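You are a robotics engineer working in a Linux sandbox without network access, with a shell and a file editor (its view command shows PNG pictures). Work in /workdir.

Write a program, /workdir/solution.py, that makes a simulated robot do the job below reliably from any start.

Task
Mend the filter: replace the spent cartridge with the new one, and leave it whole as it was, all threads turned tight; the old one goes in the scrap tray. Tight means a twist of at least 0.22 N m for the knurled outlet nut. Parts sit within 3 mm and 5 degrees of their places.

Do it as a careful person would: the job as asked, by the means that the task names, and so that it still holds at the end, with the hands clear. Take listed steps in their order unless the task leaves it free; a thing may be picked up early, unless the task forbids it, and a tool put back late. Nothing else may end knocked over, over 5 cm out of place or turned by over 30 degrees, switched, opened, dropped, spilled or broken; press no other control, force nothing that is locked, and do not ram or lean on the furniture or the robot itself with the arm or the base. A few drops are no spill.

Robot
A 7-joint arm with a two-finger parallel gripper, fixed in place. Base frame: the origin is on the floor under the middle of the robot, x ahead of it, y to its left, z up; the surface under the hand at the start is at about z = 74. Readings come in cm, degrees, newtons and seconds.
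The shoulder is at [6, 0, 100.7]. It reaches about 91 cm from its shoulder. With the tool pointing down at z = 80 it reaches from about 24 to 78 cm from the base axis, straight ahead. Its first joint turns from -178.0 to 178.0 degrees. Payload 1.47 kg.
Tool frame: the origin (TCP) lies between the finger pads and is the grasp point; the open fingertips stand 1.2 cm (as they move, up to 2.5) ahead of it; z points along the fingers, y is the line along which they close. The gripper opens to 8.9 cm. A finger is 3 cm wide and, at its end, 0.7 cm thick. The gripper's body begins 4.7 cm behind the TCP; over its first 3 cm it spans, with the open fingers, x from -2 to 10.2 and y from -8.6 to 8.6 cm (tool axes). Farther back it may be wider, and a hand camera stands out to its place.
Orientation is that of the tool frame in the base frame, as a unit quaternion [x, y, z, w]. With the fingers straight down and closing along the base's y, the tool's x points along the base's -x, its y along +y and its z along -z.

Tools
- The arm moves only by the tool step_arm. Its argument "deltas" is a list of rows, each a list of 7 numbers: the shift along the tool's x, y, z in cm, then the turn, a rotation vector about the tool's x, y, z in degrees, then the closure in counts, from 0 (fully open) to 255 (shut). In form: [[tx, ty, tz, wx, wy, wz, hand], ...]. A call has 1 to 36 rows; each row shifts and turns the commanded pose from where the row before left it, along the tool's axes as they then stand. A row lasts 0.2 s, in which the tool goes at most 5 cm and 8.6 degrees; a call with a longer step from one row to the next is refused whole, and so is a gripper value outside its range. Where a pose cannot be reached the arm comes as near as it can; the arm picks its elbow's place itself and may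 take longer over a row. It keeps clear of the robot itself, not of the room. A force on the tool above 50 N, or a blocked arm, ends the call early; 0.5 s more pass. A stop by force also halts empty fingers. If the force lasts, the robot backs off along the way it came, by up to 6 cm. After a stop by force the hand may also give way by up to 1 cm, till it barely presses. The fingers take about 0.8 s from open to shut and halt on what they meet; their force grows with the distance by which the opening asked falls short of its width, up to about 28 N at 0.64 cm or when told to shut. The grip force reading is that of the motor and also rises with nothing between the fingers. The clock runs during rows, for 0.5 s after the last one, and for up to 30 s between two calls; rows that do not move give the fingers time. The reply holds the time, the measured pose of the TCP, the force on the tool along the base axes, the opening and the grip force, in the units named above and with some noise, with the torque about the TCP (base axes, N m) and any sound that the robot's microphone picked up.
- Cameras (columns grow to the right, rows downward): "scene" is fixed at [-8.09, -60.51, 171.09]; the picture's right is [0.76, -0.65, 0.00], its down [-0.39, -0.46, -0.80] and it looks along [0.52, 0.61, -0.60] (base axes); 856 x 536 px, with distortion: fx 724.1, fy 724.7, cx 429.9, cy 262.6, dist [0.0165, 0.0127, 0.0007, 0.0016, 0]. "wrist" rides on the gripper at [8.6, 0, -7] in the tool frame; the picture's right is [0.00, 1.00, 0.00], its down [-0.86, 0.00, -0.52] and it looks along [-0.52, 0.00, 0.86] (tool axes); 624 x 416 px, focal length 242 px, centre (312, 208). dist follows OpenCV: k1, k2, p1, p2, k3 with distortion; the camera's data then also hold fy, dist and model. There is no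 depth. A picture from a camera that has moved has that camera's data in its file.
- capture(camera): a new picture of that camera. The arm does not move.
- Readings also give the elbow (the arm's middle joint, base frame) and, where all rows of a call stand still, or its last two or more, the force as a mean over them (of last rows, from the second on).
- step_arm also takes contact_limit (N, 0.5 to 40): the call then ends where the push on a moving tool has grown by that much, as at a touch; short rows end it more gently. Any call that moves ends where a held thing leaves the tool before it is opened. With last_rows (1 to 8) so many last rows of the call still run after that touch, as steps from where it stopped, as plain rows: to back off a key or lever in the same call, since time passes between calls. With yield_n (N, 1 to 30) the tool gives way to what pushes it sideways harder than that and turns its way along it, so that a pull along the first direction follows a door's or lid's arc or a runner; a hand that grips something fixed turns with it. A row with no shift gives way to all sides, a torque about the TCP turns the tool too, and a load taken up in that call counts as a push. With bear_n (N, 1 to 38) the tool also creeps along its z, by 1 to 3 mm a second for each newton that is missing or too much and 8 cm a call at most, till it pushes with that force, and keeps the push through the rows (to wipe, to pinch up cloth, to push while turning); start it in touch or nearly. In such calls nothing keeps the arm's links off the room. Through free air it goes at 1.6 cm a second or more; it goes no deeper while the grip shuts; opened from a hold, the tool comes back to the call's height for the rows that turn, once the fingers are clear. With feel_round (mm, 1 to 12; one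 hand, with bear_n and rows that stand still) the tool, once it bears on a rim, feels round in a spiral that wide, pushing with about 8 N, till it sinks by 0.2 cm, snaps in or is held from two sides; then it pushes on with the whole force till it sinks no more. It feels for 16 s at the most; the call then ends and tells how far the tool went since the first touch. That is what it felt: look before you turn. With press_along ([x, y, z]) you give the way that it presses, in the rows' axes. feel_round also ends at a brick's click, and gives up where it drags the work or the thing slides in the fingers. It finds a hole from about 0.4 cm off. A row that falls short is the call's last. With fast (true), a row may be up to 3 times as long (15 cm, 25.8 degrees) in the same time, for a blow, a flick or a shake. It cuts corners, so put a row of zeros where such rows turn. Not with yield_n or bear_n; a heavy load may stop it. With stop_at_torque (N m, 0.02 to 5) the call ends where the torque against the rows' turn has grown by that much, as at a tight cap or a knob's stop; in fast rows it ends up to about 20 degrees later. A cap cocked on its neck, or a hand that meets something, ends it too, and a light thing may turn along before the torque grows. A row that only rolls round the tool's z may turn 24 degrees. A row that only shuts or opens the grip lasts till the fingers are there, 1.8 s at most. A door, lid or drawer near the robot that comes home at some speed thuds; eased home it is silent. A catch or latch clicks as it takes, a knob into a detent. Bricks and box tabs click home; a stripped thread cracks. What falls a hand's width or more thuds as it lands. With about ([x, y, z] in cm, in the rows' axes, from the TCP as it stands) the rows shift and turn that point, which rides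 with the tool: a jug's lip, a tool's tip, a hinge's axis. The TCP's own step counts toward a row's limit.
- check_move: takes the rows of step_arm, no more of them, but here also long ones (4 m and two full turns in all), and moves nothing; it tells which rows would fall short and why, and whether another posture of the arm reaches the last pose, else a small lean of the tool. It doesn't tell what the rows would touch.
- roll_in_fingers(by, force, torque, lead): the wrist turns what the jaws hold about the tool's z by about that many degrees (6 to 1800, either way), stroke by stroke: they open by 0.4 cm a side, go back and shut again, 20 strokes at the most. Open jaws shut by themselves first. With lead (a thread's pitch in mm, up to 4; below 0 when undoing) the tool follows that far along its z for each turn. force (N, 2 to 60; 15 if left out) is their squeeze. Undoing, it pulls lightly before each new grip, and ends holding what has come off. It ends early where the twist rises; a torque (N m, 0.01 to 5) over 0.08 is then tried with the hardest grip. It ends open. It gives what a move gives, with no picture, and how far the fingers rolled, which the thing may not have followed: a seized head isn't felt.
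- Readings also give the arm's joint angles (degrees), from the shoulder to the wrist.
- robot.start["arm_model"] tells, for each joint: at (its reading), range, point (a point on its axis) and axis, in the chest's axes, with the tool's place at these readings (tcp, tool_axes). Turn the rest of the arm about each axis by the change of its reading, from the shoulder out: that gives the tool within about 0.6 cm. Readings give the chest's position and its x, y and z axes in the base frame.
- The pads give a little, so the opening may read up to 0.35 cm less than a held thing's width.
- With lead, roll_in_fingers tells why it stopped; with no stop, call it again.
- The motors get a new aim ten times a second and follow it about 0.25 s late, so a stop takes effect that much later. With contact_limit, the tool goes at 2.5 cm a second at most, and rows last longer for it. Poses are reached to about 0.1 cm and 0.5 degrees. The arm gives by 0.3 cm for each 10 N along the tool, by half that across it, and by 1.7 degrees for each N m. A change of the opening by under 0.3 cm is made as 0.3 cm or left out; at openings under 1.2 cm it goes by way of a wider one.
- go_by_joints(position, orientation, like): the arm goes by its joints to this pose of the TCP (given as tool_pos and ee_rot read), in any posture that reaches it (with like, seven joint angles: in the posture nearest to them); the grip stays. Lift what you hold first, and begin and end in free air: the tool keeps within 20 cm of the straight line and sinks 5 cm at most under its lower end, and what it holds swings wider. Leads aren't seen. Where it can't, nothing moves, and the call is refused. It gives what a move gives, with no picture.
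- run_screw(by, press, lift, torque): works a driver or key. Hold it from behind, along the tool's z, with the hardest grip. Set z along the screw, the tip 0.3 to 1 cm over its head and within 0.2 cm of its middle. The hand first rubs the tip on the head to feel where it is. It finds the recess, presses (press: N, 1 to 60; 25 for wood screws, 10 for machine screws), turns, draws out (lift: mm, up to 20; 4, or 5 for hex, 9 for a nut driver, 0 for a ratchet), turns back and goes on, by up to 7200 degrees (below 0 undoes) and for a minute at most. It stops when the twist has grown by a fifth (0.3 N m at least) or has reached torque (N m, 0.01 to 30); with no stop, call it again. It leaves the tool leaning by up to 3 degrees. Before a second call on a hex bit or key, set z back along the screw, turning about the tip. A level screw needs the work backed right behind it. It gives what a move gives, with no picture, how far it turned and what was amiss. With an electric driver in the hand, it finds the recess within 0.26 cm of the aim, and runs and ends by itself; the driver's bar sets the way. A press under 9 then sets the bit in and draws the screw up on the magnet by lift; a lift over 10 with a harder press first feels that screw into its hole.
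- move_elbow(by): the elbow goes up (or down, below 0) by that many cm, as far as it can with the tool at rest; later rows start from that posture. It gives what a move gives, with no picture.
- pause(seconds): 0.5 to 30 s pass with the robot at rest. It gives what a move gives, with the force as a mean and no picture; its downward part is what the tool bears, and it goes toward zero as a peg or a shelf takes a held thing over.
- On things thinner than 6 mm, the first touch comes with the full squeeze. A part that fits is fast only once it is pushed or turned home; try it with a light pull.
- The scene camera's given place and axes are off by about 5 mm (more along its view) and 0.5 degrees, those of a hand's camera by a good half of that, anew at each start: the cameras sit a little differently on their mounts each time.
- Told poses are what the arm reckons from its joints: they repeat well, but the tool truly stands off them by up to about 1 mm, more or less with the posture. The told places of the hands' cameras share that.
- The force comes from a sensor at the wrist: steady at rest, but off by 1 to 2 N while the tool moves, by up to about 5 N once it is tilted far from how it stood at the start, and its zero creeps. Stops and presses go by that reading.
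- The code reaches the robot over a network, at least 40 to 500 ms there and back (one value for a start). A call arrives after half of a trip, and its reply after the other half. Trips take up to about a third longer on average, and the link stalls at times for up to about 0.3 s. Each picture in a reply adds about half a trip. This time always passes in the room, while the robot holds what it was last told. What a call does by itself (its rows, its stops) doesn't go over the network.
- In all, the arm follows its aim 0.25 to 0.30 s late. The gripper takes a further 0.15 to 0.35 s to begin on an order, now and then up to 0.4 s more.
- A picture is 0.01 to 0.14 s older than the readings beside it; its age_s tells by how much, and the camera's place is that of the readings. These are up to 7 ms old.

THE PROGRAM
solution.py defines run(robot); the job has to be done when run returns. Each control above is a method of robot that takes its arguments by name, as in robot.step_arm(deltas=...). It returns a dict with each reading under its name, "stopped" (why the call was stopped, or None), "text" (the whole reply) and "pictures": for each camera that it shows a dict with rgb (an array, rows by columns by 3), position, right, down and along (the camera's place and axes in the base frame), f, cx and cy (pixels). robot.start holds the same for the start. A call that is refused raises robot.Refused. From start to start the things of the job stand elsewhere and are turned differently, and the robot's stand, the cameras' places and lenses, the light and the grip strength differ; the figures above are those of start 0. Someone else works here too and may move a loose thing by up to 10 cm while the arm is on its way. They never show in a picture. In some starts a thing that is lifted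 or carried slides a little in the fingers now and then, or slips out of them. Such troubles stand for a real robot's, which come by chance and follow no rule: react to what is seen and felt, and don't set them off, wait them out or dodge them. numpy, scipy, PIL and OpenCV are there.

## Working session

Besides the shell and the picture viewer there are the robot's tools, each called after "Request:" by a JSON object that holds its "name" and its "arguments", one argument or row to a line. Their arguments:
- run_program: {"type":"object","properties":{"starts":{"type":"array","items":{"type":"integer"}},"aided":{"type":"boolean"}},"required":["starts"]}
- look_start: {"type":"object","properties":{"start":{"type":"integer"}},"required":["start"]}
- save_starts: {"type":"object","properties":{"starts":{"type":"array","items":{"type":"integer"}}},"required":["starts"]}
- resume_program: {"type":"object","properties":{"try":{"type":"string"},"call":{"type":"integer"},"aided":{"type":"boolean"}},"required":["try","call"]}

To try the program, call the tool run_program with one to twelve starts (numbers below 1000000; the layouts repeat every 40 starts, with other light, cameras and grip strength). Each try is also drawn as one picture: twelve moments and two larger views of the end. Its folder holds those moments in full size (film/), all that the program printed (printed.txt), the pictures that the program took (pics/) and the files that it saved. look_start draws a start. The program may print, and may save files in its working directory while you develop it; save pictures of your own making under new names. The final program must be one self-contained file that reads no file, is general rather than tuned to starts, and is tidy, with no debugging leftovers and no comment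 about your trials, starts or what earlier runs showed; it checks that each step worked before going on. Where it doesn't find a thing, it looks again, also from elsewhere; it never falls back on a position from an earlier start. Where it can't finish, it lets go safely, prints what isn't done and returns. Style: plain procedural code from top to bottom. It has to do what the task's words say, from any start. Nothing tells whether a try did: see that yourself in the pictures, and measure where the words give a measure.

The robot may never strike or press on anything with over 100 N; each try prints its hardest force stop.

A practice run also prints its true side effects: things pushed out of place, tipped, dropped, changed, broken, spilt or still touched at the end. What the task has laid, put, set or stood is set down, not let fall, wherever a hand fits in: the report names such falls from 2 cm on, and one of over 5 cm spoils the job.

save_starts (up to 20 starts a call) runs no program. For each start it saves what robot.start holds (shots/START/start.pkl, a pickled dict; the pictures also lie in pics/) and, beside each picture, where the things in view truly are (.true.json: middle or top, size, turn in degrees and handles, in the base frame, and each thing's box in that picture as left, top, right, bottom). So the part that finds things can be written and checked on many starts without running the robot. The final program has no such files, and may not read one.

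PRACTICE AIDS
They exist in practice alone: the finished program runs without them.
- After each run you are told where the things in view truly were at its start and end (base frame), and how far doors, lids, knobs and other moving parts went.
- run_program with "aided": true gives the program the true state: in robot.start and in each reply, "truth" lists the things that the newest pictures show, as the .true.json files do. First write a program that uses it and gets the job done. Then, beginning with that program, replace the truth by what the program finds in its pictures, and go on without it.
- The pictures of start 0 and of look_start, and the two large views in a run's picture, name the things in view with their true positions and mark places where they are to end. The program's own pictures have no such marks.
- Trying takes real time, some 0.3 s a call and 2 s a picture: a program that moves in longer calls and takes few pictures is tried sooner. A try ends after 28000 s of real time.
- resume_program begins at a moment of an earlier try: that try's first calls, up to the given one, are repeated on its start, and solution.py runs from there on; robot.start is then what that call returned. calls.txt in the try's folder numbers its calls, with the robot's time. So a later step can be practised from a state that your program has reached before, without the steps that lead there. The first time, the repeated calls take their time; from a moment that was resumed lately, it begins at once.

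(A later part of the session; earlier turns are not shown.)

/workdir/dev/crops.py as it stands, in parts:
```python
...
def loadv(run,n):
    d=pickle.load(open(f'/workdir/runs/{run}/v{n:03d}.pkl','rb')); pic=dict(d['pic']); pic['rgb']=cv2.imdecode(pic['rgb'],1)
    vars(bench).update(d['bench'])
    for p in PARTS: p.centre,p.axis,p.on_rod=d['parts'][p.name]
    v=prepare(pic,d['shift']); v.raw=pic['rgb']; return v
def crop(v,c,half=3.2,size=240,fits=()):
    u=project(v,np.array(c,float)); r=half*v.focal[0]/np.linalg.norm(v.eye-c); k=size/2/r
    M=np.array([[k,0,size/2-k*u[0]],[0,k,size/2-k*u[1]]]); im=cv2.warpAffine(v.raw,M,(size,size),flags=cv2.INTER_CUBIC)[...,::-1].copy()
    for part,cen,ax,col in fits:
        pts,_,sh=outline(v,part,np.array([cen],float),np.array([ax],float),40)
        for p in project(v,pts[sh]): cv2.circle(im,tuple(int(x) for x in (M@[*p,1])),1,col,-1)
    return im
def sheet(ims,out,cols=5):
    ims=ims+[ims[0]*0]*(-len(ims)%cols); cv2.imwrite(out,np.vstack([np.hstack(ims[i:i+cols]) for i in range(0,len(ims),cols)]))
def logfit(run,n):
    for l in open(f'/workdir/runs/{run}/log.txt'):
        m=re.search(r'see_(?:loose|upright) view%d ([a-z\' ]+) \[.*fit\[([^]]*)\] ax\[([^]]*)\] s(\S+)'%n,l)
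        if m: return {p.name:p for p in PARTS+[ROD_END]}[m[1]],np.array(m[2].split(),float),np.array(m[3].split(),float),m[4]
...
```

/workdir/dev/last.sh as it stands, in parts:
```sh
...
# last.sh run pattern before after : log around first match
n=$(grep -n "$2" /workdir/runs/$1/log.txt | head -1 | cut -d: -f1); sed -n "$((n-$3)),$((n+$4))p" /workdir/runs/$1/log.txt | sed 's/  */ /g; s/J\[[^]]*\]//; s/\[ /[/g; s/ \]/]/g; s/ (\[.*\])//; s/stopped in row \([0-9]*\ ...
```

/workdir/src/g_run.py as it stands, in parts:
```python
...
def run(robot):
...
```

Request:
{"name": "run_program", "arguments": {
  "starts": [3,13,19,26,28,32,36,0,7,10,23,35],
  "aided": true
}}

```text
start 3: the program ran to its end; ended at 1574 s after 655 calls; force stops 0; side effects: none; picture: runs/019_start3/film.png
truly, at the start (base frame, cm): new cartridge middle [52.9, 33.8, 75.8], turned -52.0 degrees; mesh ring middle [66.0, 14.0, 82.8], turned -90.0 degrees; mineral ring middle [66.0, 14.0, 84.6], turned -90.0 degrees; pleated ring middle [66.0, 14.0, 86.5], turned -90.0 degrees; filter housing middle [66.0, 14.0, 83.0], turned -90.0 degrees; knurled outlet nut middle [66.0, 14.0, 89.3], turned -90.0 degrees; spent cartridge middle [66.0, 14.0, 80.4], turned -90.0 degrees; scrap tray top [69.5, -10.5, 74.4], turned -54.0 degrees; scrap tray middle [69.5, -10.5, 75.5], turned -54.0 degrees
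truly, at the end (base frame, cm): new cartridge middle [52.9, 33.8, 75.8], turned -52.0 degrees; mesh ring middle [66.0, 14.0, 82.8], turned -90.0 degrees; mineral ring middle [66.0, 14.0, 84.6], turned -90.0 degrees; pleated ring middle [66.0, 14.0, 86.5], turned -90.0 degrees; filter housing middle [93.8, 49.8, 76.7], turned -128.0 degrees; knurled outlet nut middle [51.4, 5.2, 75.1], turned -144.0 degrees; spent cartridge middle [66.0, 14.0, 80.4], turned -90.0 degrees; scrap tray top [69.5, -10.5, 74.4], turned -54.0 degrees; scrap tray middle [69.5, -10.5, 75.5], turned -54.0 degrees; shower filter leaflet middle [93.8, 5.3, 87.3], turned -93.0 degrees
the outlet nut slipped out; looking again
the outlet nut slipped out; looking again
the housing slipped out; looking again
the housing was not found; looking again
the housing was not found; looking again
the housing was not found; looking again
the housing was not found; looking again
the housing was not found; looking again
the housing was not found; looking again
the housing was not found; looking again
the housing was not found; looking again
the housing was not found; looking again
the housing was not found; looking again
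the housing was not found; looking again
the housing was not found; looking again
the housing was not found; looking again
stopped: a step keeps going wrong; not done: take off the housing, take off the pleated ring, take off the mineral ring, take off the mesh ring, put the spent cartridge in the tray, fit the new cartridge, fit the mesh ring, fit the mineral ring, fit the pleated ring, fit the housing, fit the outlet nut, tighten the nut, check the tray, take the hand away

start 13: the program ran to its end; ended at 1282 s after 436 calls; force stops 0; side effects: none; picture: runs/019_start13/film.png
truly, at the start (base frame, cm): new cartridge middle [78.1, 24.5, 75.8], turned -129.0 degrees; mesh ring middle [71.0, 14.0, 82.8], turned -90.0 degrees; mineral ring middle [71.0, 14.0, 84.6], turned -90.0 degrees; pleated ring middle [71.0, 14.0, 86.5], turned -90.0 degrees; filter housing middle [71.0, 14.0, 83.0], turned -90.0 degrees; knurled outlet nut middle [71.0, 14.0, 89.3], turned -90.0 degrees; spent cartridge middle [71.0, 14.0, 80.4], turned -90.0 degrees; scrap tray top [74.2, -1.0, 74.4], turned -88.0 degrees
truly, at the end (base frame, cm): new cartridge middle [71.0, 14.1, 80.4], turned -136.0 degrees; mesh ring middle [71.0, 14.0, 82.8], turned 177.0 degrees; mineral ring middle [71.0, 14.1, 84.6], turned 89.0 degrees; pleated ring middle [71.0, 13.9, 86.5], turned 121.0 degrees; filter housing middle [71.0, 14.0, 83.0], turned 112.0 degrees; knurled outlet nut middle [71.0, 14.0, 89.2], turned -121.0 degrees; spent cartridge middle [74.2, -1.1, 76.2], turned 83.0 degrees; scrap tray top [74.2, -1.0, 74.4], turned -88.0 degrees; scrap tray middle [74.2, -1.0, 75.5], turned -88.0 degrees
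the housing slipped out; looking again
the pleated ring slipped out; looking again
the spent cartridge slipped out; looking again
the mesh ring slipped out; looking again
the mineral ring slipped out; looking again
the nut bears a twist of 0.34 N m
the filter is mended

start 19: the program ran to its end; ended at 1692 s after 604 calls; force stops 0; side effects: none; picture: runs/019_start19/film.png
truly, at the start (base frame, cm): new cartridge middle [67.1, 32.7, 75.8], turned 86.0 degrees; mesh ring middle [66.0, 19.0, 82.8], turned -90.0 degrees; mineral ring middle [66.0, 19.0, 84.6], turned -90.0 degrees; pleated ring middle [66.0, 19.0, 86.5], turned -90.0 degrees; filter housing middle [66.0, 19.0, 83.0], turned -90.0 degrees; knurled outlet nut middle [66.0, 19.0, 89.3], turned -90.0 degrees; spent cartridge middle [66.0, 19.0, 80.4], turned -90.0 degrees; scrap tray top [57.0, 5.0, 74.4], turned -115.0 degrees
truly, at the end (base frame, cm): new cartridge middle [67.1, 32.7, 75.8], turned 86.0 degrees; mesh ring middle [66.0, 19.0, 82.8], turned -90.0 degrees; mineral ring middle [66.0, 19.0, 84.6], turned -90.0 degrees; pleated ring middle [66.0, 19.0, 86.5], turned -90.0 degrees; filter housing middle [66.0, 19.0, 83.0], turned -90.0 degrees; spent cartridge middle [66.0, 19.0, 80.4], turned -90.0 degrees; scrap tray top [57.6, 4.8, 74.4], turned -119.0 degrees; scrap tray middle [57.6, 4.8, 75.5], turned -119.0 degrees; shower filter leaflet middle [89.3, 13.0, 87.3], turned -96.0 degrees
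the outlet nut slipped out; looking again
the outlet nut slipped out; looking again
the outlet nut was not found; looking again
the outlet nut was not found; looking again
the outlet nut was not found; looking again
the outlet nut was not found; looking again
the outlet nut was not found; looking again
the outlet nut was not found; looking again
the outlet nut was not found; looking again
the outlet nut was not found; looking again
the outlet nut was not found; looking again
the outlet nut was not found; looking again
the outlet nut was not found; looking again
the outlet nut was not found; looking again
stopped: a step keeps going wrong; not done: take off the outlet nut, take off the housing, take off the pleated ring, take off the mineral ring, take off the mesh ring, put the spent cartridge in the tray, fit the new cartridge, fit the mesh ring, fit the mineral ring, fit the pleated ring, fit the housing, fit the outlet nut, tighten the nut, check the tray, take the hand away

start 26: the program ran to its end; ended at 529 s after 164 calls; force stops 0; side effects: none; picture: runs/019_start26/film.png
truly, at the start (base frame, cm): new cartridge middle [74.8, 7.1, 75.8], turned -179.0 degrees; mesh ring middle [66.0, -21.0, 82.8], turned -90.0 degrees; mineral ring middle [66.0, -21.0, 84.6], turned -90.0 degrees; pleated ring middle [66.0, -21.0, 86.5], turned -90.0 degrees; filter housing middle [66.0, -21.0, 83.0], turned -90.0 degrees; knurled outlet nut middle [66.0, -21.0, 89.3], turned -90.0 degrees; spent cartridge middle [66.0, -21.0, 80.4], turned -90.0 degrees; scrap tray top [57.1, -36.5, 74.4], turned -59.0 degrees; scrap tray middle [57.1, -36.5, 75.5], turned -59.0 degrees
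truly, at the end (base frame, cm): new cartridge middle [74.8, 7.1, 75.8], turned -179.0 degrees; mesh ring middle [66.0, -21.0, 82.8], turned -90.0 degrees; mineral ring middle [66.0, -21.0, 84.6], turned -90.0 degrees; pleated ring middle [60.2, -17.7, 76.1], turned -88.0 degrees; filter housing middle [69.8, -9.0, 79.1], turned -79.0 degrees; knurled outlet nut middle [62.1, -9.0, 75.1], turned -77.0 degrees; spent cartridge middle [66.0, -21.0, 80.4], turned -90.0 degrees; scrap tray top [57.1, -36.5, 74.4], turned -59.0 degrees; shower filter leaflet middle [90.6, -9.6, 87.3], turned -91.0 degrees; scrap tray middle [57.1, -36.5, 75.5], turned -59.0 degrees
the pleated ring slipped out; looking again
there is no room to grasp the pleated ring; looking again
there is no room to grasp the pleated ring; looking again
there is no room to grasp the pleated ring; looking again
there is no room to grasp the pleated ring; looking again
there is no room to grasp the pleated ring; looking again
there is no room to grasp the pleated ring; looking again
there is no room to grasp the pleated ring; looking again
there is no room to grasp the pleated ring; looking again
there is no room to grasp the pleated ring; looking again
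there is no room to grasp the pleated ring; looking again
there is no room to grasp the pleated ring; looking again
there is no room to grasp the pleated ring; looking again
there is no room to grasp the pleated ring; looking again
stopped: a step keeps going wrong; not done: take off the pleated ring, take off the mineral ring, take off the mesh ring, put the spent cartridge in the tray, fit the new cartridge, fit the mesh ring, fit the mineral ring, fit the pleated ring, fit the housing, fit the outlet nut, tighten the nut, check the tray, take the hand away

start 28: the program ran to its end; ended at 1593 s after 749 calls; force stops 0; side effects: filter spent on the floor; filter spent was dropped, not set down; picture: runs/019_start28/film.png
truly, at the start (base frame, cm): new cartridge middle [70.2, 14.9, 75.8], turned 145.0 degrees; mesh ring middle [66.0, -1.0, 82.8], turned -90.0 degrees; mineral ring middle [66.0, -1.0, 84.6], turned -90.0 degrees; pleated ring middle [66.0, -1.0, 86.5], turned -90.0 degrees; filter housing middle [66.0, -1.0, 83.0], turned -90.0 degrees; knurled outlet nut middle [66.0, -1.0, 89.3], turned -90.0 degrees; spent cartridge middle [66.0, -1.0, 80.4], turned -90.0 degrees; scrap tray top [65.6, -16.6, 74.4], turned -102.0 degrees
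truly, at the end (base frame, cm): new cartridge middle [70.2, 14.9, 75.8], turned 145.0 degrees; mesh ring middle [63.8, 11.0, 74.6], turned -79.0 degrees; mineral ring middle [47.9, 15.0, 75.1], turned -69.0 degrees; pleated ring middle [54.0, -5.0, 74.8], turned -95.0 degrees; filter housing middle [46.2, -23.2, 79.1], turned -15.0 degrees; knurled outlet nut middle [56.4, 7.1, 75.1], turned 99.0 degrees; scrap tray top [65.6, -16.6, 74.4], turned -102.0 degrees; scrap tray middle [65.6, -16.6, 75.5], turned -102.0 degrees; shower filter leaflet middle [89.1, 4.9, 87.3], turned -83.0 degrees
something is in the way at the place; looking again
the housing slipped out
the housing slipped out; looking again
the housing is not where it was; looking again
the spent cartridge slipped out; looking again
the spent cartridge was not found; looking again
the spent cartridge was not found; looking again
the spent cartridge was not found; looking again
the spent cartridge was not found; looking again
the arm cannot take the pose; looking again
the spent cartridge was not found; looking again
the arm cannot take the pose; looking again
the spent cartridge was not found; looking again
the spent cartridge was not found; looking again
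the arm cannot take the pose; looking again
the arm cannot take the pose; looking again
the arm cannot take the pose; looking again
the spent cartridge was not found; looking again
stopped: a step keeps going wrong; not done: put the spent cartridge in the tray, fit the new cartridge, fit the mesh ring, fit the mineral ring, fit the pleated ring, fit the housing, fit the outlet nut, tighten the nut, check the tray, take the hand away

start 32: the program ran to its end; ended at 1747 s after 826 calls; force stops 0; side effects: filter spent on the floor; filter spent was dropped, not set down; picture: runs/019_start32/film.png
truly, at the start (base frame, cm): new cartridge middle [49.8, -35.6, 75.8], turned -56.0 degrees; mesh ring middle [60.1, -40.3, 82.8], turned -135.0 degrees; mineral ring middle [60.1, -40.3, 84.6], turned -135.0 degrees; pleated ring middle [60.1, -40.3, 86.5], turned -135.0 degrees; filter housing middle [60.1, -40.3, 83.0], turned -135.0 degrees; knurled outlet nut middle [60.1, -40.3, 89.3], turned -135.0 degrees; spent cartridge middle [60.1, -40.3, 80.4], turned -135.0 degrees; scrap tray top [42.4, -50.1, 74.4], turned -156.0 degrees
truly, at the end (base frame, cm): new cartridge middle [49.8, -35.6, 75.8], turned -56.0 degrees; mesh ring middle [45.9, -16.3, 74.6], turned -121.0 degrees; mineral ring middle [40.1, -30.3, 75.1], turned -141.0 degrees; pleated ring middle [54.1, -24.5, 74.8], turned -86.0 degrees; knurled outlet nut middle [64.0, -28.5, 75.1], turned -135.0 degrees; scrap tray top [42.5, -50.4, 74.4], turned -155.0 degrees; scrap tray middle [42.5, -50.4, 75.5], turned -155.0 degrees; shower filter leaflet middle [81.0, -48.7, 87.3], turned -130.0 degrees
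the pleated ring slipped out; looking again
the spent cartridge slipped out; looking again
the spent cartridge was not found; looking again
the spent cartridge was not found; looking again
the arm cannot take the pose; looking again
the spent cartridge was not found; looking again
the spent cartridge was not found; looking again
the spent cartridge was not found; looking again
the arm cannot take the pose; looking again
the spent cartridge was not found; looking again
the spent cartridge was not found; looking again
the arm cannot take the pose; looking again
the spent cartridge was not found; looking again
the arm cannot take the pose; looking again
the spent cartridge was not found; looking again
stopped: a step keeps going wrong; not done: put the spent cartridge in the tray, fit the new cartridge, fit the mesh ring, fit the mineral ring, fit the pleated ring, fit the housing, fit the outlet nut, tighten the nut, check the tray, take the hand away

start 36: the program ran to its end; ended at 1229 s after 442 calls; force stops 0; side effects: none; picture: runs/019_start36/film.png
truly, at the start (base frame, cm): new cartridge middle [48.8, 19.6, 75.8], turned -53.0 degrees; mesh ring middle [66.0, 9.0, 82.8], turned -90.0 degrees; mineral ring middle [66.0, 9.0, 84.6], turned -90.0 degrees; pleated ring middle [66.0, 9.0, 86.5], turned -90.0 degrees; filter housing middle [66.0, 9.0, 83.0], turned -90.0 degrees; knurled outlet nut middle [66.0, 9.0, 89.3], turned -90.0 degrees; spent cartridge middle [66.0, 9.0, 80.4], turned -90.0 degrees; scrap tray top [77.2, -17.1, 74.4], turned -71.0 degrees
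truly, at the end (base frame, cm): new cartridge middle [66.0, 9.0, 80.4], turned -61.0 degrees; mesh ring middle [66.1, 9.0, 82.8], turned -88.0 degrees; mineral ring middle [66.0, 9.0, 84.6], turned -96.0 degrees; pleated ring middle [66.0, 9.0, 86.5], turned -91.0 degrees; filter housing middle [66.1, 9.0, 83.0], turned -160.0 degrees; knurled outlet nut middle [66.0, 9.0, 89.2], turned -171.0 degrees; spent cartridge middle [77.2, -17.3, 76.2], turned -113.0 degrees; scrap tray top [77.2, -17.1, 74.4], turned -71.0 degrees; shower filter leaflet middle [90.3, 16.2, 87.3], turned -103.0 degrees; scrap tray middle [77.2, -17.1, 75.5], turned -71.0 degrees
the housing slipped out; looking again
the mineral ring slipped out; looking again
the mineral ring slipped out; looking again
the mesh ring slipped out; looking again
the new cartridge slipped out; looking again
the mesh ring slipped out; looking again
the nut bears a twist of 0.36 N m
the filter is mended

start 0: the program ran to its end; ended at 721 s after 240 calls; force stops 0; side effects: filter mesh on the floor; picture: runs/019_start0/film.png
truly, at the start (base frame, cm): new cartridge middle [59.2, 47.5, 75.8], turned 4.0 degrees; mesh ring middle [66.0, 19.0, 82.8], turned -90.0 degrees; mineral ring middle [66.0, 19.0, 84.6], turned -90.0 degrees; pleated ring middle [66.0, 19.0, 86.5], turned -90.0 degrees; filter housing middle [66.0, 19.0, 83.0], turned -90.0 degrees; knurled outlet nut middle [66.0, 19.0, 89.3], turned -90.0 degrees; spent cartridge middle [66.0, 19.0, 80.4], turned -90.0 degrees; scrap tray top [70.1, -9.9, 74.4], turned -115.0 degrees
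truly, at the end (base frame, cm): new cartridge middle [59.2, 47.5, 75.8], turned 4.0 degrees; filter housing middle [57.7, 4.7, 79.1], turned -100.0 degrees; spent cartridge middle [66.0, 19.1, 80.4], turned -90.0 degrees; scrap tray top [70.1, -9.9, 74.4], turned -115.0 degrees; shower filter leaflet middle [89.8, 25.5, 87.3], turned -94.0 degrees; scrap tray middle [70.1, -9.9, 75.5], turned -115.0 degrees
the housing slipped out; looking again
the mineral ring slipped out; looking again
the mineral ring slipped out; looking again
the mesh ring slipped out; looking again
there is no room to grasp the mesh ring; looking again
there is no room to grasp the mesh ring; looking again
there is no room to grasp the mesh ring; looking again
there is no room to grasp the mesh ring; looking again
there is no room to grasp the mesh ring; looking again
there is no room to grasp the mesh ring; looking again
there is no room to grasp the mesh ring; looking again
there is no room to grasp the mesh ring; looking again
there is no room to grasp the mesh ring; looking again
there is no room to grasp the mesh ring; looking again
there is no room to grasp the mesh ring; looking again
there is no room to grasp the mesh ring; looking again
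there is no room to grasp the mesh ring; looking again
stopped: a step keeps going wrong; not done: take off the mesh ring, put the spent cartridge in the tray, fit the new cartridge, fit the mesh ring, fit the mineral ring, fit the pleated ring, fit the housing, fit the outlet nut, tighten the nut, check the tray, take the hand away

start 7: the program ran to its end; ended at 1414 s after 474 calls; force stops 0; side effects: none; picture: runs/019_start7/film.png
truly, at the start (base frame, cm): new cartridge middle [68.3, 12.1, 75.8], turned -18.0 degrees; mesh ring middle [66.0, -1.0, 82.8], turned -90.0 degrees; mineral ring middle [66.0, -1.0, 84.6], turned -90.0 degrees; pleated ring middle [66.0, -1.0, 86.5], turned -90.0 degrees; filter housing middle [66.0, -1.0, 83.0], turned -90.0 degrees; knurled outlet nut middle [66.0, -1.0, 89.3], turned -90.0 degrees; spent cartridge middle [66.0, -1.0, 80.4], turned -90.0 degrees; scrap tray top [60.7, -21.5, 74.4], turned -65.0 degrees; scrap tray middle [60.7, -21.5, 75.5], turned -65.0 degrees
truly, at the end (base frame, cm): new cartridge middle [66.1, -1.0, 80.4], turned -34.0 degrees; mesh ring middle [66.1, -1.0, 82.8], turned -106.0 degrees; mineral ring middle [66.1, -1.0, 84.6], turned -86.0 degrees; pleated ring middle [66.0, -1.0, 86.5], turned -77.0 degrees; filter housing middle [66.0, -0.9, 83.0], turned -94.0 degrees; knurled outlet nut middle [66.0, -1.0, 89.3], turned -24.0 degrees; spent cartridge middle [60.9, -22.1, 76.2], turned -109.0 degrees; scrap tray top [60.7, -21.5, 74.4], turned -65.0 degrees; scrap tray middle [60.7, -21.5, 75.5], turned -65.0 degrees; shower filter leaflet middle [89.3, -4.8, 87.3], turned -90.0 degrees
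the pleated ring slipped out; looking again
the spent cartridge slipped out; looking again
the new cartridge slipped out; looking again
the outlet nut slipped out; looking again
the outlet nut slipped out; looking again
the outlet nut is not where it was; looking again
the nut bears a twist of 0.43 N m
the filter is mended

start 10: the program ran to its end; ended at 579 s after 240 calls; force stops 0; side effects: none; picture: runs/019_start10/film.png
truly, at the start (base frame, cm): new cartridge middle [53.9, 3.7, 75.8], turned -141.0 degrees; mesh ring middle [66.0, 9.0, 82.8], turned -90.0 degrees; mineral ring middle [66.0, 9.0, 84.6], turned -90.0 degrees; pleated ring middle [66.0, 9.0, 86.5], turned -90.0 degrees; filter housing middle [66.0, 9.0, 83.0], turned -90.0 degrees; knurled outlet nut middle [66.0, 9.0, 89.3], turned -90.0 degrees; spent cartridge middle [66.0, 9.0, 80.4], turned -90.0 degrees; scrap tray top [61.2, -16.0, 74.4], turned -61.0 degrees
truly, at the end (base frame, cm): new cartridge middle [53.9, 3.7, 75.8], turned -141.0 degrees; mesh ring middle [66.1, 9.0, 82.8], turned -86.0 degrees; mineral ring middle [65.9, 9.0, 84.6], turned -74.0 degrees; knurled outlet nut middle [62.1, 21.0, 75.1], turned -91.0 degrees; spent cartridge middle [66.1, 9.0, 80.4], turned -91.0 degrees; scrap tray top [61.2, -16.0, 74.4], turned -61.0 degrees; shower filter leaflet middle [91.3, -0.2, 87.3], turned -88.0 degrees; scrap tray middle [61.2, -16.0, 75.5], turned -61.0 degrees
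the housing slipped out; looking again
the housing slipped out; looking again
the pleated ring slipped out; looking again
there is no room to grasp the pleated ring; looking again
there is no room to grasp the pleated ring; looking again
there is no room to grasp the pleated ring; looking again
there is no room to grasp the pleated ring; looking again
there is no room to grasp the pleated ring; looking again
there is no room to grasp the pleated ring; looking again
there is no room to grasp the pleated ring; looking again
there is no room to grasp the pleated ring; looking again
there is no room to grasp the pleated ring; looking again
there is no room to grasp the pleated ring; looking again
there is no room to grasp the pleated ring; looking again
there is no room to grasp the pleated ring; looking again
there is no room to grasp the pleated ring; looking again
stopped: a step keeps going wrong; not done: take off the pleated ring, take off the mineral ring, take off the mesh ring, put the spent cartridge in the tray, fit the new cartridge, fit the mesh ring, fit the mineral ring, fit the pleated ring, fit the housing, fit the outlet nut, tighten the nut, check the tray, take the hand away

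start 23: the program ran to its end; ended at 1465 s after 630 calls; force stops 0; side effects: filter bowl is still touched; picture: runs/019_start23/film.png
truly, at the start (base frame, cm): new cartridge middle [51.4, 12.7, 75.8], turned 17.0 degrees; mesh ring middle [66.0, -1.0, 82.8], turned -90.0 degrees; mineral ring middle [66.0, -1.0, 84.6], turned -90.0 degrees; pleated ring middle [66.0, -1.0, 86.5], turned -90.0 degrees; filter housing middle [66.0, -1.0, 83.0], turned -90.0 degrees; knurled outlet nut middle [66.0, -1.0, 89.3], turned -90.0 degrees; spent cartridge middle [66.0, -1.0, 80.4], turned -90.0 degrees; scrap tray top [53.2, -17.4, 74.4], turned -125.0 degrees; scrap tray middle [53.2, -17.4, 75.5], turned -125.0 degrees
truly, at the end (base frame, cm): new cartridge middle [49.9, 13.5, 75.8], turned 2.0 degrees; mesh ring middle [66.0, -1.1, 82.8], turned -90.0 degrees; mineral ring middle [66.0, -1.1, 84.6], turned -90.0 degrees; pleated ring middle [65.9, -1.0, 86.5], turned -92.0 degrees; filter housing middle [18.0, -5.1, 75.8], turned 180.0 degrees; knurled outlet nut middle [62.4, 11.0, 75.1], turned -73.0 degrees; spent cartridge middle [66.0, -1.1, 80.4], turned -90.0 degrees; scrap tray top [53.2, -17.4, 74.4], turned -125.0 degrees; scrap tray middle [53.2, -17.4, 75.5], turned -125.0 degrees; shower filter leaflet middle [83.6, 3.8, 87.3], turned -90.0 degrees
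the housing slipped out; looking again
the housing was not found; looking again
the housing was not found; looking again
the housing was not found; looking again
the housing was not found; looking again
the housing was not found; looking again
the housing was not found; looking again
the housing was not found; looking again
the housing was not found; looking again
the housing was not found; looking again
the housing was not found; looking again
the housing was not found; looking again
the housing was not found; looking again
the housing was not found; looking again
stopped: a step keeps going wrong; not done: take off the housing, take off the pleated ring, take off the mineral ring, take off the mesh ring, put the spent cartridge in the tray, fit the new cartridge, fit the mesh ring, fit the mineral ring, fit the pleated ring, fit the housing, fit the outlet nut, tighten the nut, check the tray, take the hand away

start 35: the program ran to its end; ended at 582 s after 572 calls; force stops 0; side effects: none; picture: runs/019_start35/film.png
truly, at the start (base frame, cm): new cartridge middle [77.4, 14.3, 75.8], turned -40.0 degrees; mesh ring middle [66.0, -1.0, 82.8], turned -90.0 degrees; mineral ring middle [66.0, -1.0, 84.6], turned -90.0 degrees; pleated ring middle [66.0, -1.0, 86.5], turned -90.0 degrees; filter housing middle [66.0, -1.0, 83.0], turned -90.0 degrees; knurled outlet nut middle [66.0, -1.0, 89.3], turned -90.0 degrees; spent cartridge middle [66.0, -1.0, 80.4], turned -90.0 degrees; scrap tray top [66.7, -32.3, 74.4], turned -94.0 degrees
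truly, at the end (base frame, cm): new cartridge middle [77.4, 14.3, 75.8], turned -40.0 degrees; mesh ring middle [66.0, -1.0, 82.8], turned -90.0 degrees; mineral ring middle [66.0, -1.0, 84.6], turned -90.0 degrees; pleated ring middle [66.0, -1.0, 86.5], turned -90.0 degrees; filter housing middle [66.0, -1.0, 83.0], turned -90.0 degrees; knurled outlet nut middle [78.6, -3.7, 75.4], turned -44.0 degrees; spent cartridge middle [66.0, -1.0, 80.4], turned -90.0 degrees; scrap tray top [66.7, -32.3, 74.4], turned -94.0 degrees; shower filter leaflet middle [94.5, -13.6, 87.3], turned -96.0 degrees; scrap tray middle [66.7, -32.3, 75.5], turned -94.0 degrees
the outlet nut slipped out; looking again
there is no room to grasp the outlet nut; looking again
there is no room to grasp the outlet nut; looking again
there is no room to grasp the outlet nut; looking again
there is no room to grasp the outlet nut; looking again
there is no room to grasp the outlet nut; looking again
there is no room to grasp the outlet nut; looking again
there is no room to grasp the outlet nut; looking again
there is no room to grasp the outlet nut; looking again
there is no room to grasp the outlet nut; looking again
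there is no room to grasp the outlet nut; looking again
there is no room to grasp the outlet nut; looking again
there is no room to grasp the outlet nut; looking again
there is no room to grasp the outlet nut; looking again
stopped: a step keeps going wrong; not done: take off the outlet nut, take off the housing, take off the pleated ring, take off the mineral ring, take off the mesh ring, put the spent cartridge in the tray, fit the new cartridge, fit the mesh ring, fit the mineral ring, fit the pleated ring, fit the housing, fit the outlet nut, tighten the nut, check the tray, take the hand away
```

```bash
cd /workdir; cat > dev/t12.py <<'E'
import re,glob,sys,numpy as np
for f in sorted(glob.glob('/workdir/runs/01[5-9]_*/log.txt')+glob.glob('/workdir/runs/02*/log.txt')):
    L=open(f).read().split('\n'); run=f.split('/')[3]
    if len(sys.argv)>1 and not run.startswith(tuple(sys.argv[1:])): continue
    for i,l in enumerate(L):
        m=re.search(r"!! \w+ Mishap\('the (.*) slipped out",l)
        if not m: continue
        sab='S' if 'SABOTAGE' in ' '.join(L[i-2:i]) else 'N'
        ctx=[x.split('>')[1].split()[0] for x in L[:i] if re.match(r'\s*[\d.]+\s+> ',x)][-1]
        prev=[x for x in L[:i] if ' move pose' in x][-1]; p0=np.array(re.search(r'-> \[([^]]*)\]',prev)[1].split(),float)
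        nx=[x for x in L[i:] if re.search(r' (move|set_gap) .*-> \[',x)][0]; p1=np.array(re.search(r'-> \[([^]]*)\]',nx)[1].split(),float)
        res='?'
        for j in range(i,min(i+400,len(L))):
            if j>i and 'slipped out' in L[j]: break
            if 'look_closely -> True' in L[j]:
                g=re.search(r'fit\[([^]]*)\] ax\[([^]]*)\]',L[j-1]) 
                if g: c=np.array(g[1].split(),float); a=np.array(g[2].split(),float); res='d%.0f az%.1f'%(np.linalg.norm(c[:2]-p1[:2]),a[2])
                break
            if 'not found' in L[j]: res='LOST'; break
            if re.search(r'> (draw_off|unscrew)',L[j]) or 'put_on_rod -> True' in L[j]: res='on rod'; break
        print(run[:3]+run[9:].rjust(3),sab,m[1][:7].ljust(8),ctx[:9].ljust(10),'z%.0f'%p1[2],'lat%.0f'%np.linalg.norm((p1-p0)[:2]),'dz%.0f'%(p1-p0)[2],res)
E
python3 dev/t12.py | sort -k3,3 -k5,5 | column -c 200
```

```text
bash: column: command not found
```

```bash
cd /workdir && python3 dev/t12.py | sort -k2,2 -k3,3 -k5,5 | awk '{printf "%-58s%s", $0, (NR%2?"| ":"\n")}'
```

```text
018  0 S mineral  lift_clea  z90 lat0 dz3 on rod          | 018  0 S mineral  lift_clea  z91 lat0 dz5 on rod          
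018  0 S mineral  lift_clea  z93 lat0 dz7 on rod          | 018  0 S pleated  lift_clea  z93 lat0 dz4 on rod          
019  0 S mineral  lift_clea  z93 lat0 dz7 on rod          | 018  0 S pleated  set_down   z82 lat0 dz-12 on rod        
019  0 S housing  set_down   z99 lat16 dz0 on rod         | 019  0 S mineral  set_down   z94 lat17 dz0 on rod         
018  0 S spent c  set_down   z96 lat13 dz0 ?              | 018  0 S mesh ri  lift_clea  z93 lat0 dz8 on rod          
019  0 S mesh ri  set_down   z93 lat11 dz0 ?              | 016  2 N outlet   pick_up    z85 lat0 dz8 ?               
019  3 S outlet   lift_clea  z96 lat4 dz3 ?               | 019  3 S outlet   set_down   z89 lat0 dz-5 on rod         
018  3 S pleated  set_down   z93 lat13 dz0 on rod         | 019  3 S housing  set_down   z92 lat0 dz-7 LOST           
018  3 S spent c  set_down   z96 lat13 dz-0 ?             | 015  6 N mineral  pick_up    z86 lat0 dz9 ?               
019  7 S outlet   centre_ov  z94 lat13 dz-0 ?             | 019  7 S outlet   pick_up    z94 lat0 dz17 ?              
018  7 S housing  centre_ov  z99 lat25 dz0 ?              | 018  7 S pleated  centre_ov  z94 lat27 dz-0 ?             
018  7 S pleated  set_down   z94 lat13 dz0 on rod         | 018  7 S pleated  set_down   z94 lat22 dz0 ?              
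019  7 S pleated  set_down   z93 lat13 dz0 on rod         | 018  7 S spent c  set_down   z82 lat0 dz-14 ?             
019  7 S spent c  set_down   z84 lat0 dz-12 ?             | 018  7 S new car  thread_on  z88 lat0 dz-4 ?              
019  7 S new car  thread_on  z88 lat0 dz-4 ?              | 018 10 N housing  pick_up    z99 lat0 dz17 ?              
018 10 N mesh ri  pick_up    z91 lat0 dz14 ?              | 018 10 S outlet   set_down   z102 lat16 dz-0 on rod       
019 10 S housing  lift_clea  z102 lat0 dz4 on rod         | 019 10 S housing  lift_clea  z96 lat0 dz10 on rod         
018 10 S mineral  pick_up    z94 lat0 dz17 ?              | 018 10 S housing  set_down   z98 lat12 dz-0 on rod        
018 10 S housing  set_down   z99 lat18 dz0 ?              | 018 10 S pleated  set_down   z86 lat0 dz-8 on rod         
019 10 S pleated  set_down   z81 lat0 dz-13 ?             | 018 10 S new car  pick_up    z94 lat0 dz16 ?              
018 10 S new car  thread_on  z86 lat0 dz-4 ?              | 018 13 S outlet   pick_up    z94 lat0 dz17 ?              
018 13 S outlet   set_down   z102 lat17 dz0 ?             | 018 13 S outlet   set_down   z84 lat0 dz-9 on rod         
019 13 S mineral  pick_up    z94 lat0 dz17 ?              | 018 13 S housing  set_down   z87 lat0 dz-11 ?             
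019 13 S housing  set_down   z98 lat12 dz0 on rod         | 019 13 S pleated  set_down   z83 lat0 dz-11 on rod        
019 13 S spent c  find_tray  z96 lat18 dz2 ?              | 019 13 S mesh ri  centre_ov  z94 lat23 dz-0 ?             
016 17 N outlet   pick_up    z89 lat0 dz12 ?              | 016 17 N new car  centre_ov  z94 lat8 dz-0 ?              
018 19 S outlet   lift_clea  z102 lat15 dz9 on rod        | 019 19 S outlet   lift_clea  z102 lat15 dz8 ?             
019 19 S outlet   set_down   z94 lat7 dz-0 LOST           | 018 19 S new car  pick_up    z94 lat0 dz16 LOST           
018 19 S mesh ri  lift_clea  z92 lat0 dz7 on rod          | 018 19 S mesh ri  set_down   z86 lat0 dz-8 on rod         
018 23 S mineral  centre_ov  z94 lat17 dz-0 ?             | 018 23 S mineral  pick_up    z90 lat0 dz13 ?              
018 23 S mineral  set_down   z84 lat0 dz-10 ?             | 018 23 S mineral  set_down   z87 lat0 dz-7 on rod         
018 23 S pleated  set_down   z93 lat12 dz0 on rod         | 019 23 S housing  set_down   z98 lat11 dz-0 LOST          
018 23 S mesh ri  set_down   z87 lat0 dz-7 on rod         | 018 26 S housing  lift_clea  z95 lat0 dz9 LOST            
019 26 S pleated  set_down   z94 lat13 dz0 ?              | 015 27 N mineral  set_down   z87 lat0 dz-7 on rod         
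019 28 S housing  pick_up    z99 lat0 dz16 on rod         | 018 28 S housing  set_down   z99 lat26 dz0 ?              
019 28 S housing  set_down   z99 lat31 dz-0 ?             | 019 28 S spent c  find_tray  z96 lat18 dz2 LOST           
016 32 N spent c  lift_clea  z93 lat0 dz11 on rod         | 016 32 N mesh ri  set_down   z85 lat0 dz-8 on rod         
018 32 S outlet   set_down   z93 lat0 dz-9 on rod         | 018 32 S mineral  lift_clea  z89 lat0 dz3 on rod          
018 32 S housing  set_down   z99 lat15 dz0 on rod         | 019 32 S pleated  set_down   z93 lat13 dz0 on rod         
018 32 S spent c  find_tray  z96 lat25 dz2 ?              | 019 32 S spent c  set_down   z96 lat13 dz0 LOST           
018 32 S new car  centre_ov  z94 lat11 dz-0 on rod        | 018 32 S mesh ri  lift_clea  z93 lat0 dz8 on rod          
019 35 S outlet   set_down   z102 lat15 dz0 ?             | 018 35 S housing  set_down   z99 lat17 dz0 on rod         
018 36 S outlet   free_hand  z94 lat0 dz16 ?              | 018 36 S outlet   set_down   z83 lat0 dz-11 on rod        
018 36 S outlet   set_down   z87 lat0 dz-15 ?             | 019 36 S mineral  lift_clea  z92 lat0 dz5 on rod          
018 36 S mineral  set_down   z94 lat12 dz0 on rod         | 018 36 S pleated  set_down   z89 lat0 dz-5 on rod         
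019 36 S housing  set_down   z99 lat17 dz0 on rod         | 019 36 S mineral  set_down   z85 lat0 dz-9 on rod         
019 36 S new car  thread_on  z85 lat0 dz-6 ?              | 018 36 S mesh ri  set_down   z93 lat10 dz0 LOST           
019 36 S mesh ri  pick_up    z88 lat0 dz11 ?              | 019 36 S mesh ri  set_down   z94 lat17 dz0 on rod         
017 49 N housing  pick_up    z90 lat0 dz8 ?               | 
```

```bash
cd /workdir && sed -i "s/if 'look_closely -> True' in L\[j\]:/if re.search('look_closely +-> True',L[j]):/; s/or 'put_on_rod -> True' in L\[j\]/or re.search('put_on_rod +-> True',L[j])/" dev/t12.py && python3 dev/t12.py | sort -k3,3 -k4,4 | sed 's/spent c/spent/; s/mesh ri/mesh/; s/new car/new/' | awk '{printf "%s/%-3s %s %-8s %-10s %-5s %-6s %-6s %-4s %-7s %s", $1,$2,$3,$4,$5,$6,$7,$8,$9,$10, (NR%2?"| ":"\n")}'
```

```text
017/49  N housing  pick_up    z90   lat0   dz8    ?            | 018/10  N housing  pick_up    z99   lat0   dz17   ?            
016/32  N mesh     set_down   z85   lat0   dz-8   d2   az1.0   | 018/10  N mesh     pick_up    z91   lat0   dz14   d2   az1.0   
015/6   N mineral  pick_up    z86   lat0   dz9    d1   az1.0   | 015/27  N mineral  set_down   z87   lat0   dz-7   d0   az1.0   
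016/17  N new      centre_ov  z94   lat8   dz-0   d2   az1.0   | 016/2   N outlet   pick_up    z85   lat0   dz8    d1   az1.0   
016/17  N outlet   pick_up    z89   lat0   dz12   d2   az1.0   | 016/32  N spent    lift_clea  z93   lat0   dz11   on   rod     
018/7   S housing  centre_ov  z99   lat25  dz0    ?            | 018/10  S housing  set_down   z98   lat12  dz-0   ?            
018/10  S housing  set_down   z99   lat18  dz0    ?            | 018/13  S housing  set_down   z87   lat0   dz-11  ?            
018/26  S housing  lift_clea  z95   lat0   dz9    LOST         | 018/28  S housing  set_down   z99   lat26  dz0    ?            
018/32  S housing  set_down   z99   lat15  dz0    ?            | 018/35  S housing  set_down   z99   lat17  dz0    ?            
019/0   S housing  set_down   z99   lat16  dz0    ?            | 019/3   S housing  set_down   z92   lat0   dz-7   LOST         
019/10  S housing  lift_clea  z102  lat0   dz4    on   rod     | 019/10  S housing  lift_clea  z96   lat0   dz10   on   rod     
019/13  S housing  set_down   z98   lat12  dz0    ?            | 019/23  S housing  set_down   z98   lat11  dz-0   LOST         
019/28  S housing  pick_up    z99   lat0   dz16   ?            | 019/28  S housing  set_down   z99   lat31  dz-0   ?            
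019/36  S housing  set_down   z99   lat17  dz0    ?            | 018/0   S mesh     lift_clea  z93   lat0   dz8    on   rod     
018/19  S mesh     lift_clea  z92   lat0   dz7    on   rod     | 018/19  S mesh     set_down   z86   lat0   dz-8   d6   az1.0   
018/23  S mesh     set_down   z87   lat0   dz-7   d6   az1.0   | 018/32  S mesh     lift_clea  z93   lat0   dz8    on   rod     
018/36  S mesh     set_down   z93   lat10  dz0    d38  az0.0   | 019/0   S mesh     set_down   z93   lat11  dz0    d27  az0.0   
019/13  S mesh     centre_ov  z94   lat23  dz-0   d31  az1.0   | 019/36  S mesh     pick_up    z88   lat0   dz11   d2   az1.0   
019/36  S mesh     set_down   z94   lat17  dz0    d4   az1.0   | 018/0   S mineral  lift_clea  z90   lat0   dz3    on   rod     
018/0   S mineral  lift_clea  z91   lat0   dz5    on   rod     | 018/0   S mineral  lift_clea  z93   lat0   dz7    on   rod     
018/10  S mineral  pick_up    z94   lat0   dz17   d1   az1.0   | 018/23  S mineral  centre_ov  z94   lat17  dz-0   d16  az0.0   
018/23  S mineral  pick_up    z90   lat0   dz13   d1   az1.0   | 018/23  S mineral  set_down   z84   lat0   dz-10  d2   az0.0   
018/23  S mineral  set_down   z87   lat0   dz-7   d5   az1.0   | 018/32  S mineral  lift_clea  z89   lat0   dz3    on   rod     
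018/36  S mineral  set_down   z94   lat12  dz0    d3   az1.0   | 019/0   S mineral  lift_clea  z93   lat0   dz7    on   rod     
019/0   S mineral  set_down   z94   lat17  dz0    d1   az1.0   | 019/13  S mineral  pick_up    z94   lat0   dz17   d6   az1.0   
019/36  S mineral  lift_clea  z92   lat0   dz5    on   rod     | 019/36  S mineral  set_down   z85   lat0   dz-9   d2   az1.0   
018/7   S new      thread_on  z88   lat0   dz-4   on   rod     | 018/10  S new      pick_up    z94   lat0   dz16   d1   az1.0   
018/10  S new      thread_on  z86   lat0   dz-4   on   rod     | 018/19  S new      pick_up    z94   lat0   dz16   LOST         
018/32  S new      centre_ov  z94   lat11  dz-0   on   rod     | 019/7   S new      thread_on  z88   lat0   dz-4   on   rod     
019/36  S new      thread_on  z85   lat0   dz-6   on   rod     | 018/10  S outlet   set_down   z102  lat16  dz-0   d8   az1.0   
018/13  S outlet   pick_up    z94   lat0   dz17   d36  az-0.6  | 018/13  S outlet   set_down   z102  lat17  dz0    d3   az-0.6  
018/13  S outlet   set_down   z84   lat0   dz-9   d23  az0.0   | 018/19  S outlet   lift_clea  z102  lat15  dz9    d12  az-0.6  
018/32  S outlet   set_down   z93   lat0   dz-9   d21  az0.0   | 018/36  S outlet   free_hand  z94   lat0   dz16   d6   az0.0   
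018/36  S outlet   set_down   z83   lat0   dz-11  d9   az1.0   | 018/36  S outlet   set_down   z87   lat0   dz-15  d5   az-1.0  
019/3   S outlet   lift_clea  z96   lat4   dz3    d37  az-0.6  | 019/3   S outlet   set_down   z89   lat0   dz-5   d2   az1.0   
019/7   S outlet   centre_ov  z94   lat13  dz-0   d27  az0.0   | 019/7   S outlet   pick_up    z94   lat0   dz17   d17  az0.0   
019/19  S outlet   lift_clea  z102  lat15  dz8    d14  az-1.0  | 019/19  S outlet   set_down   z94   lat7   dz-0   LOST         
019/35  S outlet   set_down   z102  lat15  dz0    d19  az-0.6  | 018/0   S pleated  lift_clea  z93   lat0   dz4    on   rod     
018/0   S pleated  set_down   z82   lat0   dz-12  d1   az1.0   | 018/3   S pleated  set_down   z93   lat13  dz0    d9   az1.0   
018/7   S pleated  centre_ov  z94   lat27  dz-0   d5   az1.0   | 018/7   S pleated  set_down   z94   lat13  dz0    d9   az1.0   
018/7   S pleated  set_down   z94   lat22  dz0    d12  az0.0   | 018/10  S pleated  set_down   z86   lat0   dz-8   d1   az1.0   
018/23  S pleated  set_down   z93   lat12  dz0    d4   az1.0   | 018/36  S pleated  set_down   z89   lat0   dz-5   d16  az1.0   
019/7   S pleated  set_down   z93   lat13  dz0    d3   az1.0   | 019/10  S pleated  set_down   z81   lat0   dz-13  d19  az0.0   
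019/13  S pleated  set_down   z83   lat0   dz-11  d2   az1.0   | 019/26  S pleated  set_down   z94   lat13  dz0    d9   az0.0   
019/32  S pleated  set_down   z93   lat13  dz0    d2   az1.0   | 018/0   S spent    set_down   z96   lat13  dz0    d16  az0.0   
018/3   S spent    set_down   z96   lat13  dz-0   d19  az0.0   | 018/7   S spent    set_down   z82   lat0   dz-14  d1   az1.0   
018/32  S spent    find_tray  z96   lat25  dz2    d7   az1.0   | 019/7   S spent    set_down   z84   lat0   dz-12  d1   az1.0   
019/13  S spent    find_tray  z96   lat18  dz2    d22  az1.0   | 019/28  S spent    find_tray  z96   lat18  dz2    LOST         
019/32  S spent    set_down   z96   lat13  dz0    LOST         | 
```

```bash
cd /workdir && for s in 10 26 35 19; do echo "== $s"; grep "TRUTH" runs/019_start$s/log.txt | tail -2; grep -B3 -m1 "no room\|not found" runs/019_start$s/log.txt | sed 's/([^)]*\])//' | cut -c1-170; done; for s in 28 32; do grep -B5 -m1 "cannot take" runs/019_start$s/log.txt | sed 's/([^)]*\])//' | cut -c1-200; done
```

```text
== 10
  324.5   TRUTH filter housing [65.9, 9.1, 84.5] tilt 6 yaw -93.0
  432.6    TRUTH pleated ring [52.1, 14.8, 76.1] tilt 90 yaw -146.0
  481.0    see_loose view35 pleated ring [69.53 10.33 76.64] 3  -> fit[69.58  9.23 76.64] ax[-1.   -0.02  0.  ] s0.74 sup0.74 hue0.57
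  481.0   look_closely  -> True
  481.0  > pick_up pleated ring
  481.0   !! plan_grasp Mishap('there is no room to grasp the pleated ring')
== 26
  413.7    TRUTH pleated ring [60.2, -17.7, 76.1] tilt 90 yaw -88.0
  417.1    see_loose view19 pleated ring [ 61.38 -18.4   74.85] 3  -> fit[ 62.59 -17.23  76.64] ax[-1.    0.01  0.  ] s0.65 sup0.73 hue0.61
  417.1   look_closely  -> True
  417.1  > pick_up pleated ring
  417.1   !! plan_grasp Mishap('there is no room to grasp the pleated ring')
== 35
  294.0    TRUTH knurled outlet nut [78.6, -3.7, 75.4] tilt 126 yaw -44.0
  308.5   reachable (pose[78.51 -3.76 93.55] h-3 l30, pose[78.51 -3.76 84.86] h83 l55, pose[78.51 -3.76 76.86] h83 l55) -> False
  308.5   reachable (pose[78.51 -3.76 93.55] h-97 l55, pose[78.51 -3.76 76.86] h-97 l55) -> False
  308.5   reachable (pose[78.51 -3.76 93.55] h-3 l30, pose[78.51 -3.76 84.86] h-97 l55, pose[78.51 -3.76 76.86] h-97 l55) -> False
  308.5   !! plan_grasp Mishap('there is no room to grasp the outlet nut')
== 19
  276.7    TRUTH knurled outlet nut [44.0, 26.3, 75.1] tilt 180 yaw -108.0
  429.9    move pose[56.35  4.85 93.59] h6 l47 3.00  -> [56.35  4.86 93.7 ] F[ 0.   0.3 -0.5] M-0.03 gap8.87/0 J[ -94   52   99  143 -109   37   73] E-23 
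  429.9    see_loose view34 outlet nut [57.1   4.92 74.4 ] 6  -> fit[52.99 -1.02 75.86] ax[-0.08  0.78 -0.62] s0.07 sup0.39 hue0.23
  429.9   look_closely  -> False
  429.9   !! locate Mishap('the outlet nut was not found')
 1013.9   look_closely  -> False
 1013.9   > look_closely spent cartridge [45.24 11.67 75.8 ] 6
 1016.9    move pose[44.53 11.46 93.59] h17 l47 3.00  -> [ 27.   -27.69  93.61] F[ 1.   0.5 -1.3] M-0.12 gap8.88/0 J[  77   80 -122  175  101   58  -68] E25 
 1017.8    move pose[44.53 11.46 93.59] h17 l47 3.00  -> [ 26.97 -27.77  93.63] F[ 1.   0.4 -1.5] M-0.11 gap8.88/0 J[  77   80 -122  175  101   58  -68] E25 
 1018.8    move pose[44.53 11.46 93.59] h17 l47 3.00  -> [ 26.96 -27.77  93.63] F[ 1.   0.6 -1.4] M-0.12 gap8.88/0 J[  77   80 -122  175  101   58  -68] E25 
 1018.8    !! look_closely Mishap('the arm cannot take the pose')
  783.1    move pose[ -1.28 -74.82  93.59] h-96 l47 3.00  -> [ -1.14 -74.82  93.79] F[0.1 0.4 0.4] M0.01 gap8.83/0 J[  64  -69 -105   50   91  -52 -145] E-5 
  783.1    see_loose view94 spent cartridge [ -1.36 -75.56  76.04] 6  -> fit[ -3.49 -77.15  76.04] ax[0.71 0.71 0.  ] s0.50 sup0.75 hue0.86
  785.5    move pose[ -3.39 -76.41  93.59] h-97 l47 3.00  -> [ -2.52 -75.76  93.65] F[-0.4  0.7  0.5] M0.08 gap8.83/0 J[  74  -74 -101   25   93  -54 -161] E1 
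  786.3    move pose[ -3.39 -76.41  93.59] h-97 l47 3.00  -> [ -2.75 -75.77  93.5 ] F[-0.6  0.5  0.5] M0.08 gap8.83/0 J[  75  -74 -101   24   93  -54 -162] E1 
  787.5    move pose[ -3.39 -76.41  93.59] h-97 l47 3.00  -> [ -2.77 -75.73  93.53] F[-0.8  0.5  0.3] M0.12 gap8.83/0 J[  74  -74 -101   25   92  -55 -160] E1 
  787.5    !! look_closely Mishap('the arm cannot take the pose')
```

```bash
cd /workdir && ls runs/019_start19/film | head -20; python3 - <<'E'
import cv2,glob,numpy as np
ims=[]
for s in (10,26,35,19):
    fs=sorted(glob.glob(f'/workdir/runs/019_start{s}/film/*'))
    im=cv2.imread(fs[-1]); ims.append(cv2.resize(im,(800,int(800*im.shape[0]/im.shape[1]))))
cv2.imwrite('/tmp/s.png',np.vstack([np.hstack(ims[:2]),np.hstack(ims[2:])]))
E
```

```text
00_0s.png
01_25s.png
02_191s.png
03_297s.png
04_411s.png
05_499s.png
06_678s.png
07_810s.png
08_1071s.png
09_1308s.png
10_1620s.png
11_1692s.png
```

```bash
cd /workdir/dev && grep -n "see_loose" ../runs/019_start10/log.txt | sed -n '/pleated/p' | head -14 | sed 's/([^)]*\])//' | cut -c1-180; grep "see_loose" ../runs/019_start26/log.txt | grep pleated | head -3 | sed 's/([^)]*\])//' | cut -c1-180; python3 - <<'E'
import sys; sys.path.insert(0,'/workdir/dev')
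from crops import *
ims=[]
for run,n,c in (('019_start10',35,[66,9,76]),('019_start26',18,[63,-19,76]),('019_start26',19,[63,-19,76])):
    v=loadv(run,n); f=logfit(run,n); ims.append(crop(v,c,9,420,fits=[(f[0],f[1],f[2],(0,0,255))] if f else []))
sheet(ims,'/tmp/s2.png',3)
E
```

```text
201:  432.6    see_loose view22 pleated ring [51.34 14.75 74.  ] 12  -> fit[63.14 14.11 76.04] ax[0.02 1.   0.  ] s0.55 sup0.59 hue0.66
203:  435.0    see_loose view23 pleated ring [63.14 14.11 76.04] 3  -> fit[63.69 13.89 76.64] ax[0.09 1.   0.  ] s0.59 sup0.61 hue0.66
207:  439.0   see_loose view24 pleated ring [58.14  7.72 89.15] 62  -> fit[67.83  5.3  76.04] ax[-0.09  1.    0.  ] s0.56 sup0.58 hue0.71
209:  442.1   see_loose view25 pleated ring [58.14  7.72 89.15] 62  -> fit[68.71 12.01 76.04] ax[0.79 0.61 0.  ] s0.37 sup0.52 hue0.51
211:  446.4   see_loose view26 pleated ring [58.14  7.72 89.15] 62  -> fit[66.49  7.01 74.85] ax[0. 0. 1.] s0.51 sup0.63 hue0.64
213:  449.7   see_loose view27 pleated ring [58.14  7.72 89.15] 62  -> fit[67.47  5.27 76.04] ax[0.01 1.   0.  ] s0.65 sup0.69 hue0.78
215:  453.2   see_loose view28 pleated ring [58.14  7.72 89.15] 62  -> fit[64.95 14.37 76.04] ax[-0.01  1.    0.  ] s0.56 sup0.65 hue0.50
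217:  456.6   see_loose view29 pleated ring [58.14  7.72 89.15] 62  -> fit[69.45  8.92 76.04] ax[0.99 0.17 0.  ] s0.64 sup0.64 hue0.51
220:  464.3   see_loose view30 pleated ring [58.14  7.72 89.15] 62  -> fit[68.86 13.95 76.04] ax[0.92 0.38 0.  ] s0.47 sup0.58 hue0.44
223:  471.5   see_loose view31 pleated ring [58.14  7.72 89.15] 62  -> fit[83.38 -8.34 76.04] ax[-0.81  0.59  0.  ] s0.43 sup0.58 hue0.33
224:  471.5   see_loose view32 pleated ring [58.14  7.72 89.15] 62  -> fit[67.04  4.11 76.04] ax[0.24 0.97 0.  ] s0.54 sup0.54 hue0.72
228:  477.4    see_loose view33 pleated ring [67.47  5.27 76.04] 6  -> fit[69.46  7.34 76.64] ax[-0.96  0.27  0.  ] s0.59 sup0.67 hue0.60
230:  479.4    see_loose view34 pleated ring [69.46  7.34 76.64] 3  -> fit[69.53 10.33 76.64] ax[0.92 0.38 0.  ] s0.63 sup0.70 hue0.58
232:  481.0    see_loose view35 pleated ring [69.53 10.33 76.64] 3  -> fit[69.58  9.23 76.64] ax[-1.   -0.02  0.  ] s0.74 sup0.74 hue0.57
  413.7    see_loose view18 pleated ring [ 53.28 -16.84  74.  ] 12  -> fit[ 61.38 -18.4   74.85] ax[0. 0. 1.] s0.48 sup0.55 hue0.63
  417.1    see_loose view19 pleated ring [ 61.38 -18.4   74.85] 3  -> fit[ 62.59 -17.23  76.64] ax[-1.    0.01  0.  ] s0.65 sup0.73 hue0.61
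  423.6    see_loose view20 pleated ring [ 62.59 -17.23  76.64] 12  -> fit[ 66.77 -16.36  76.64] ax[0.15 0.99 0.  ] s0.53 sup0.56 hue0.66
```

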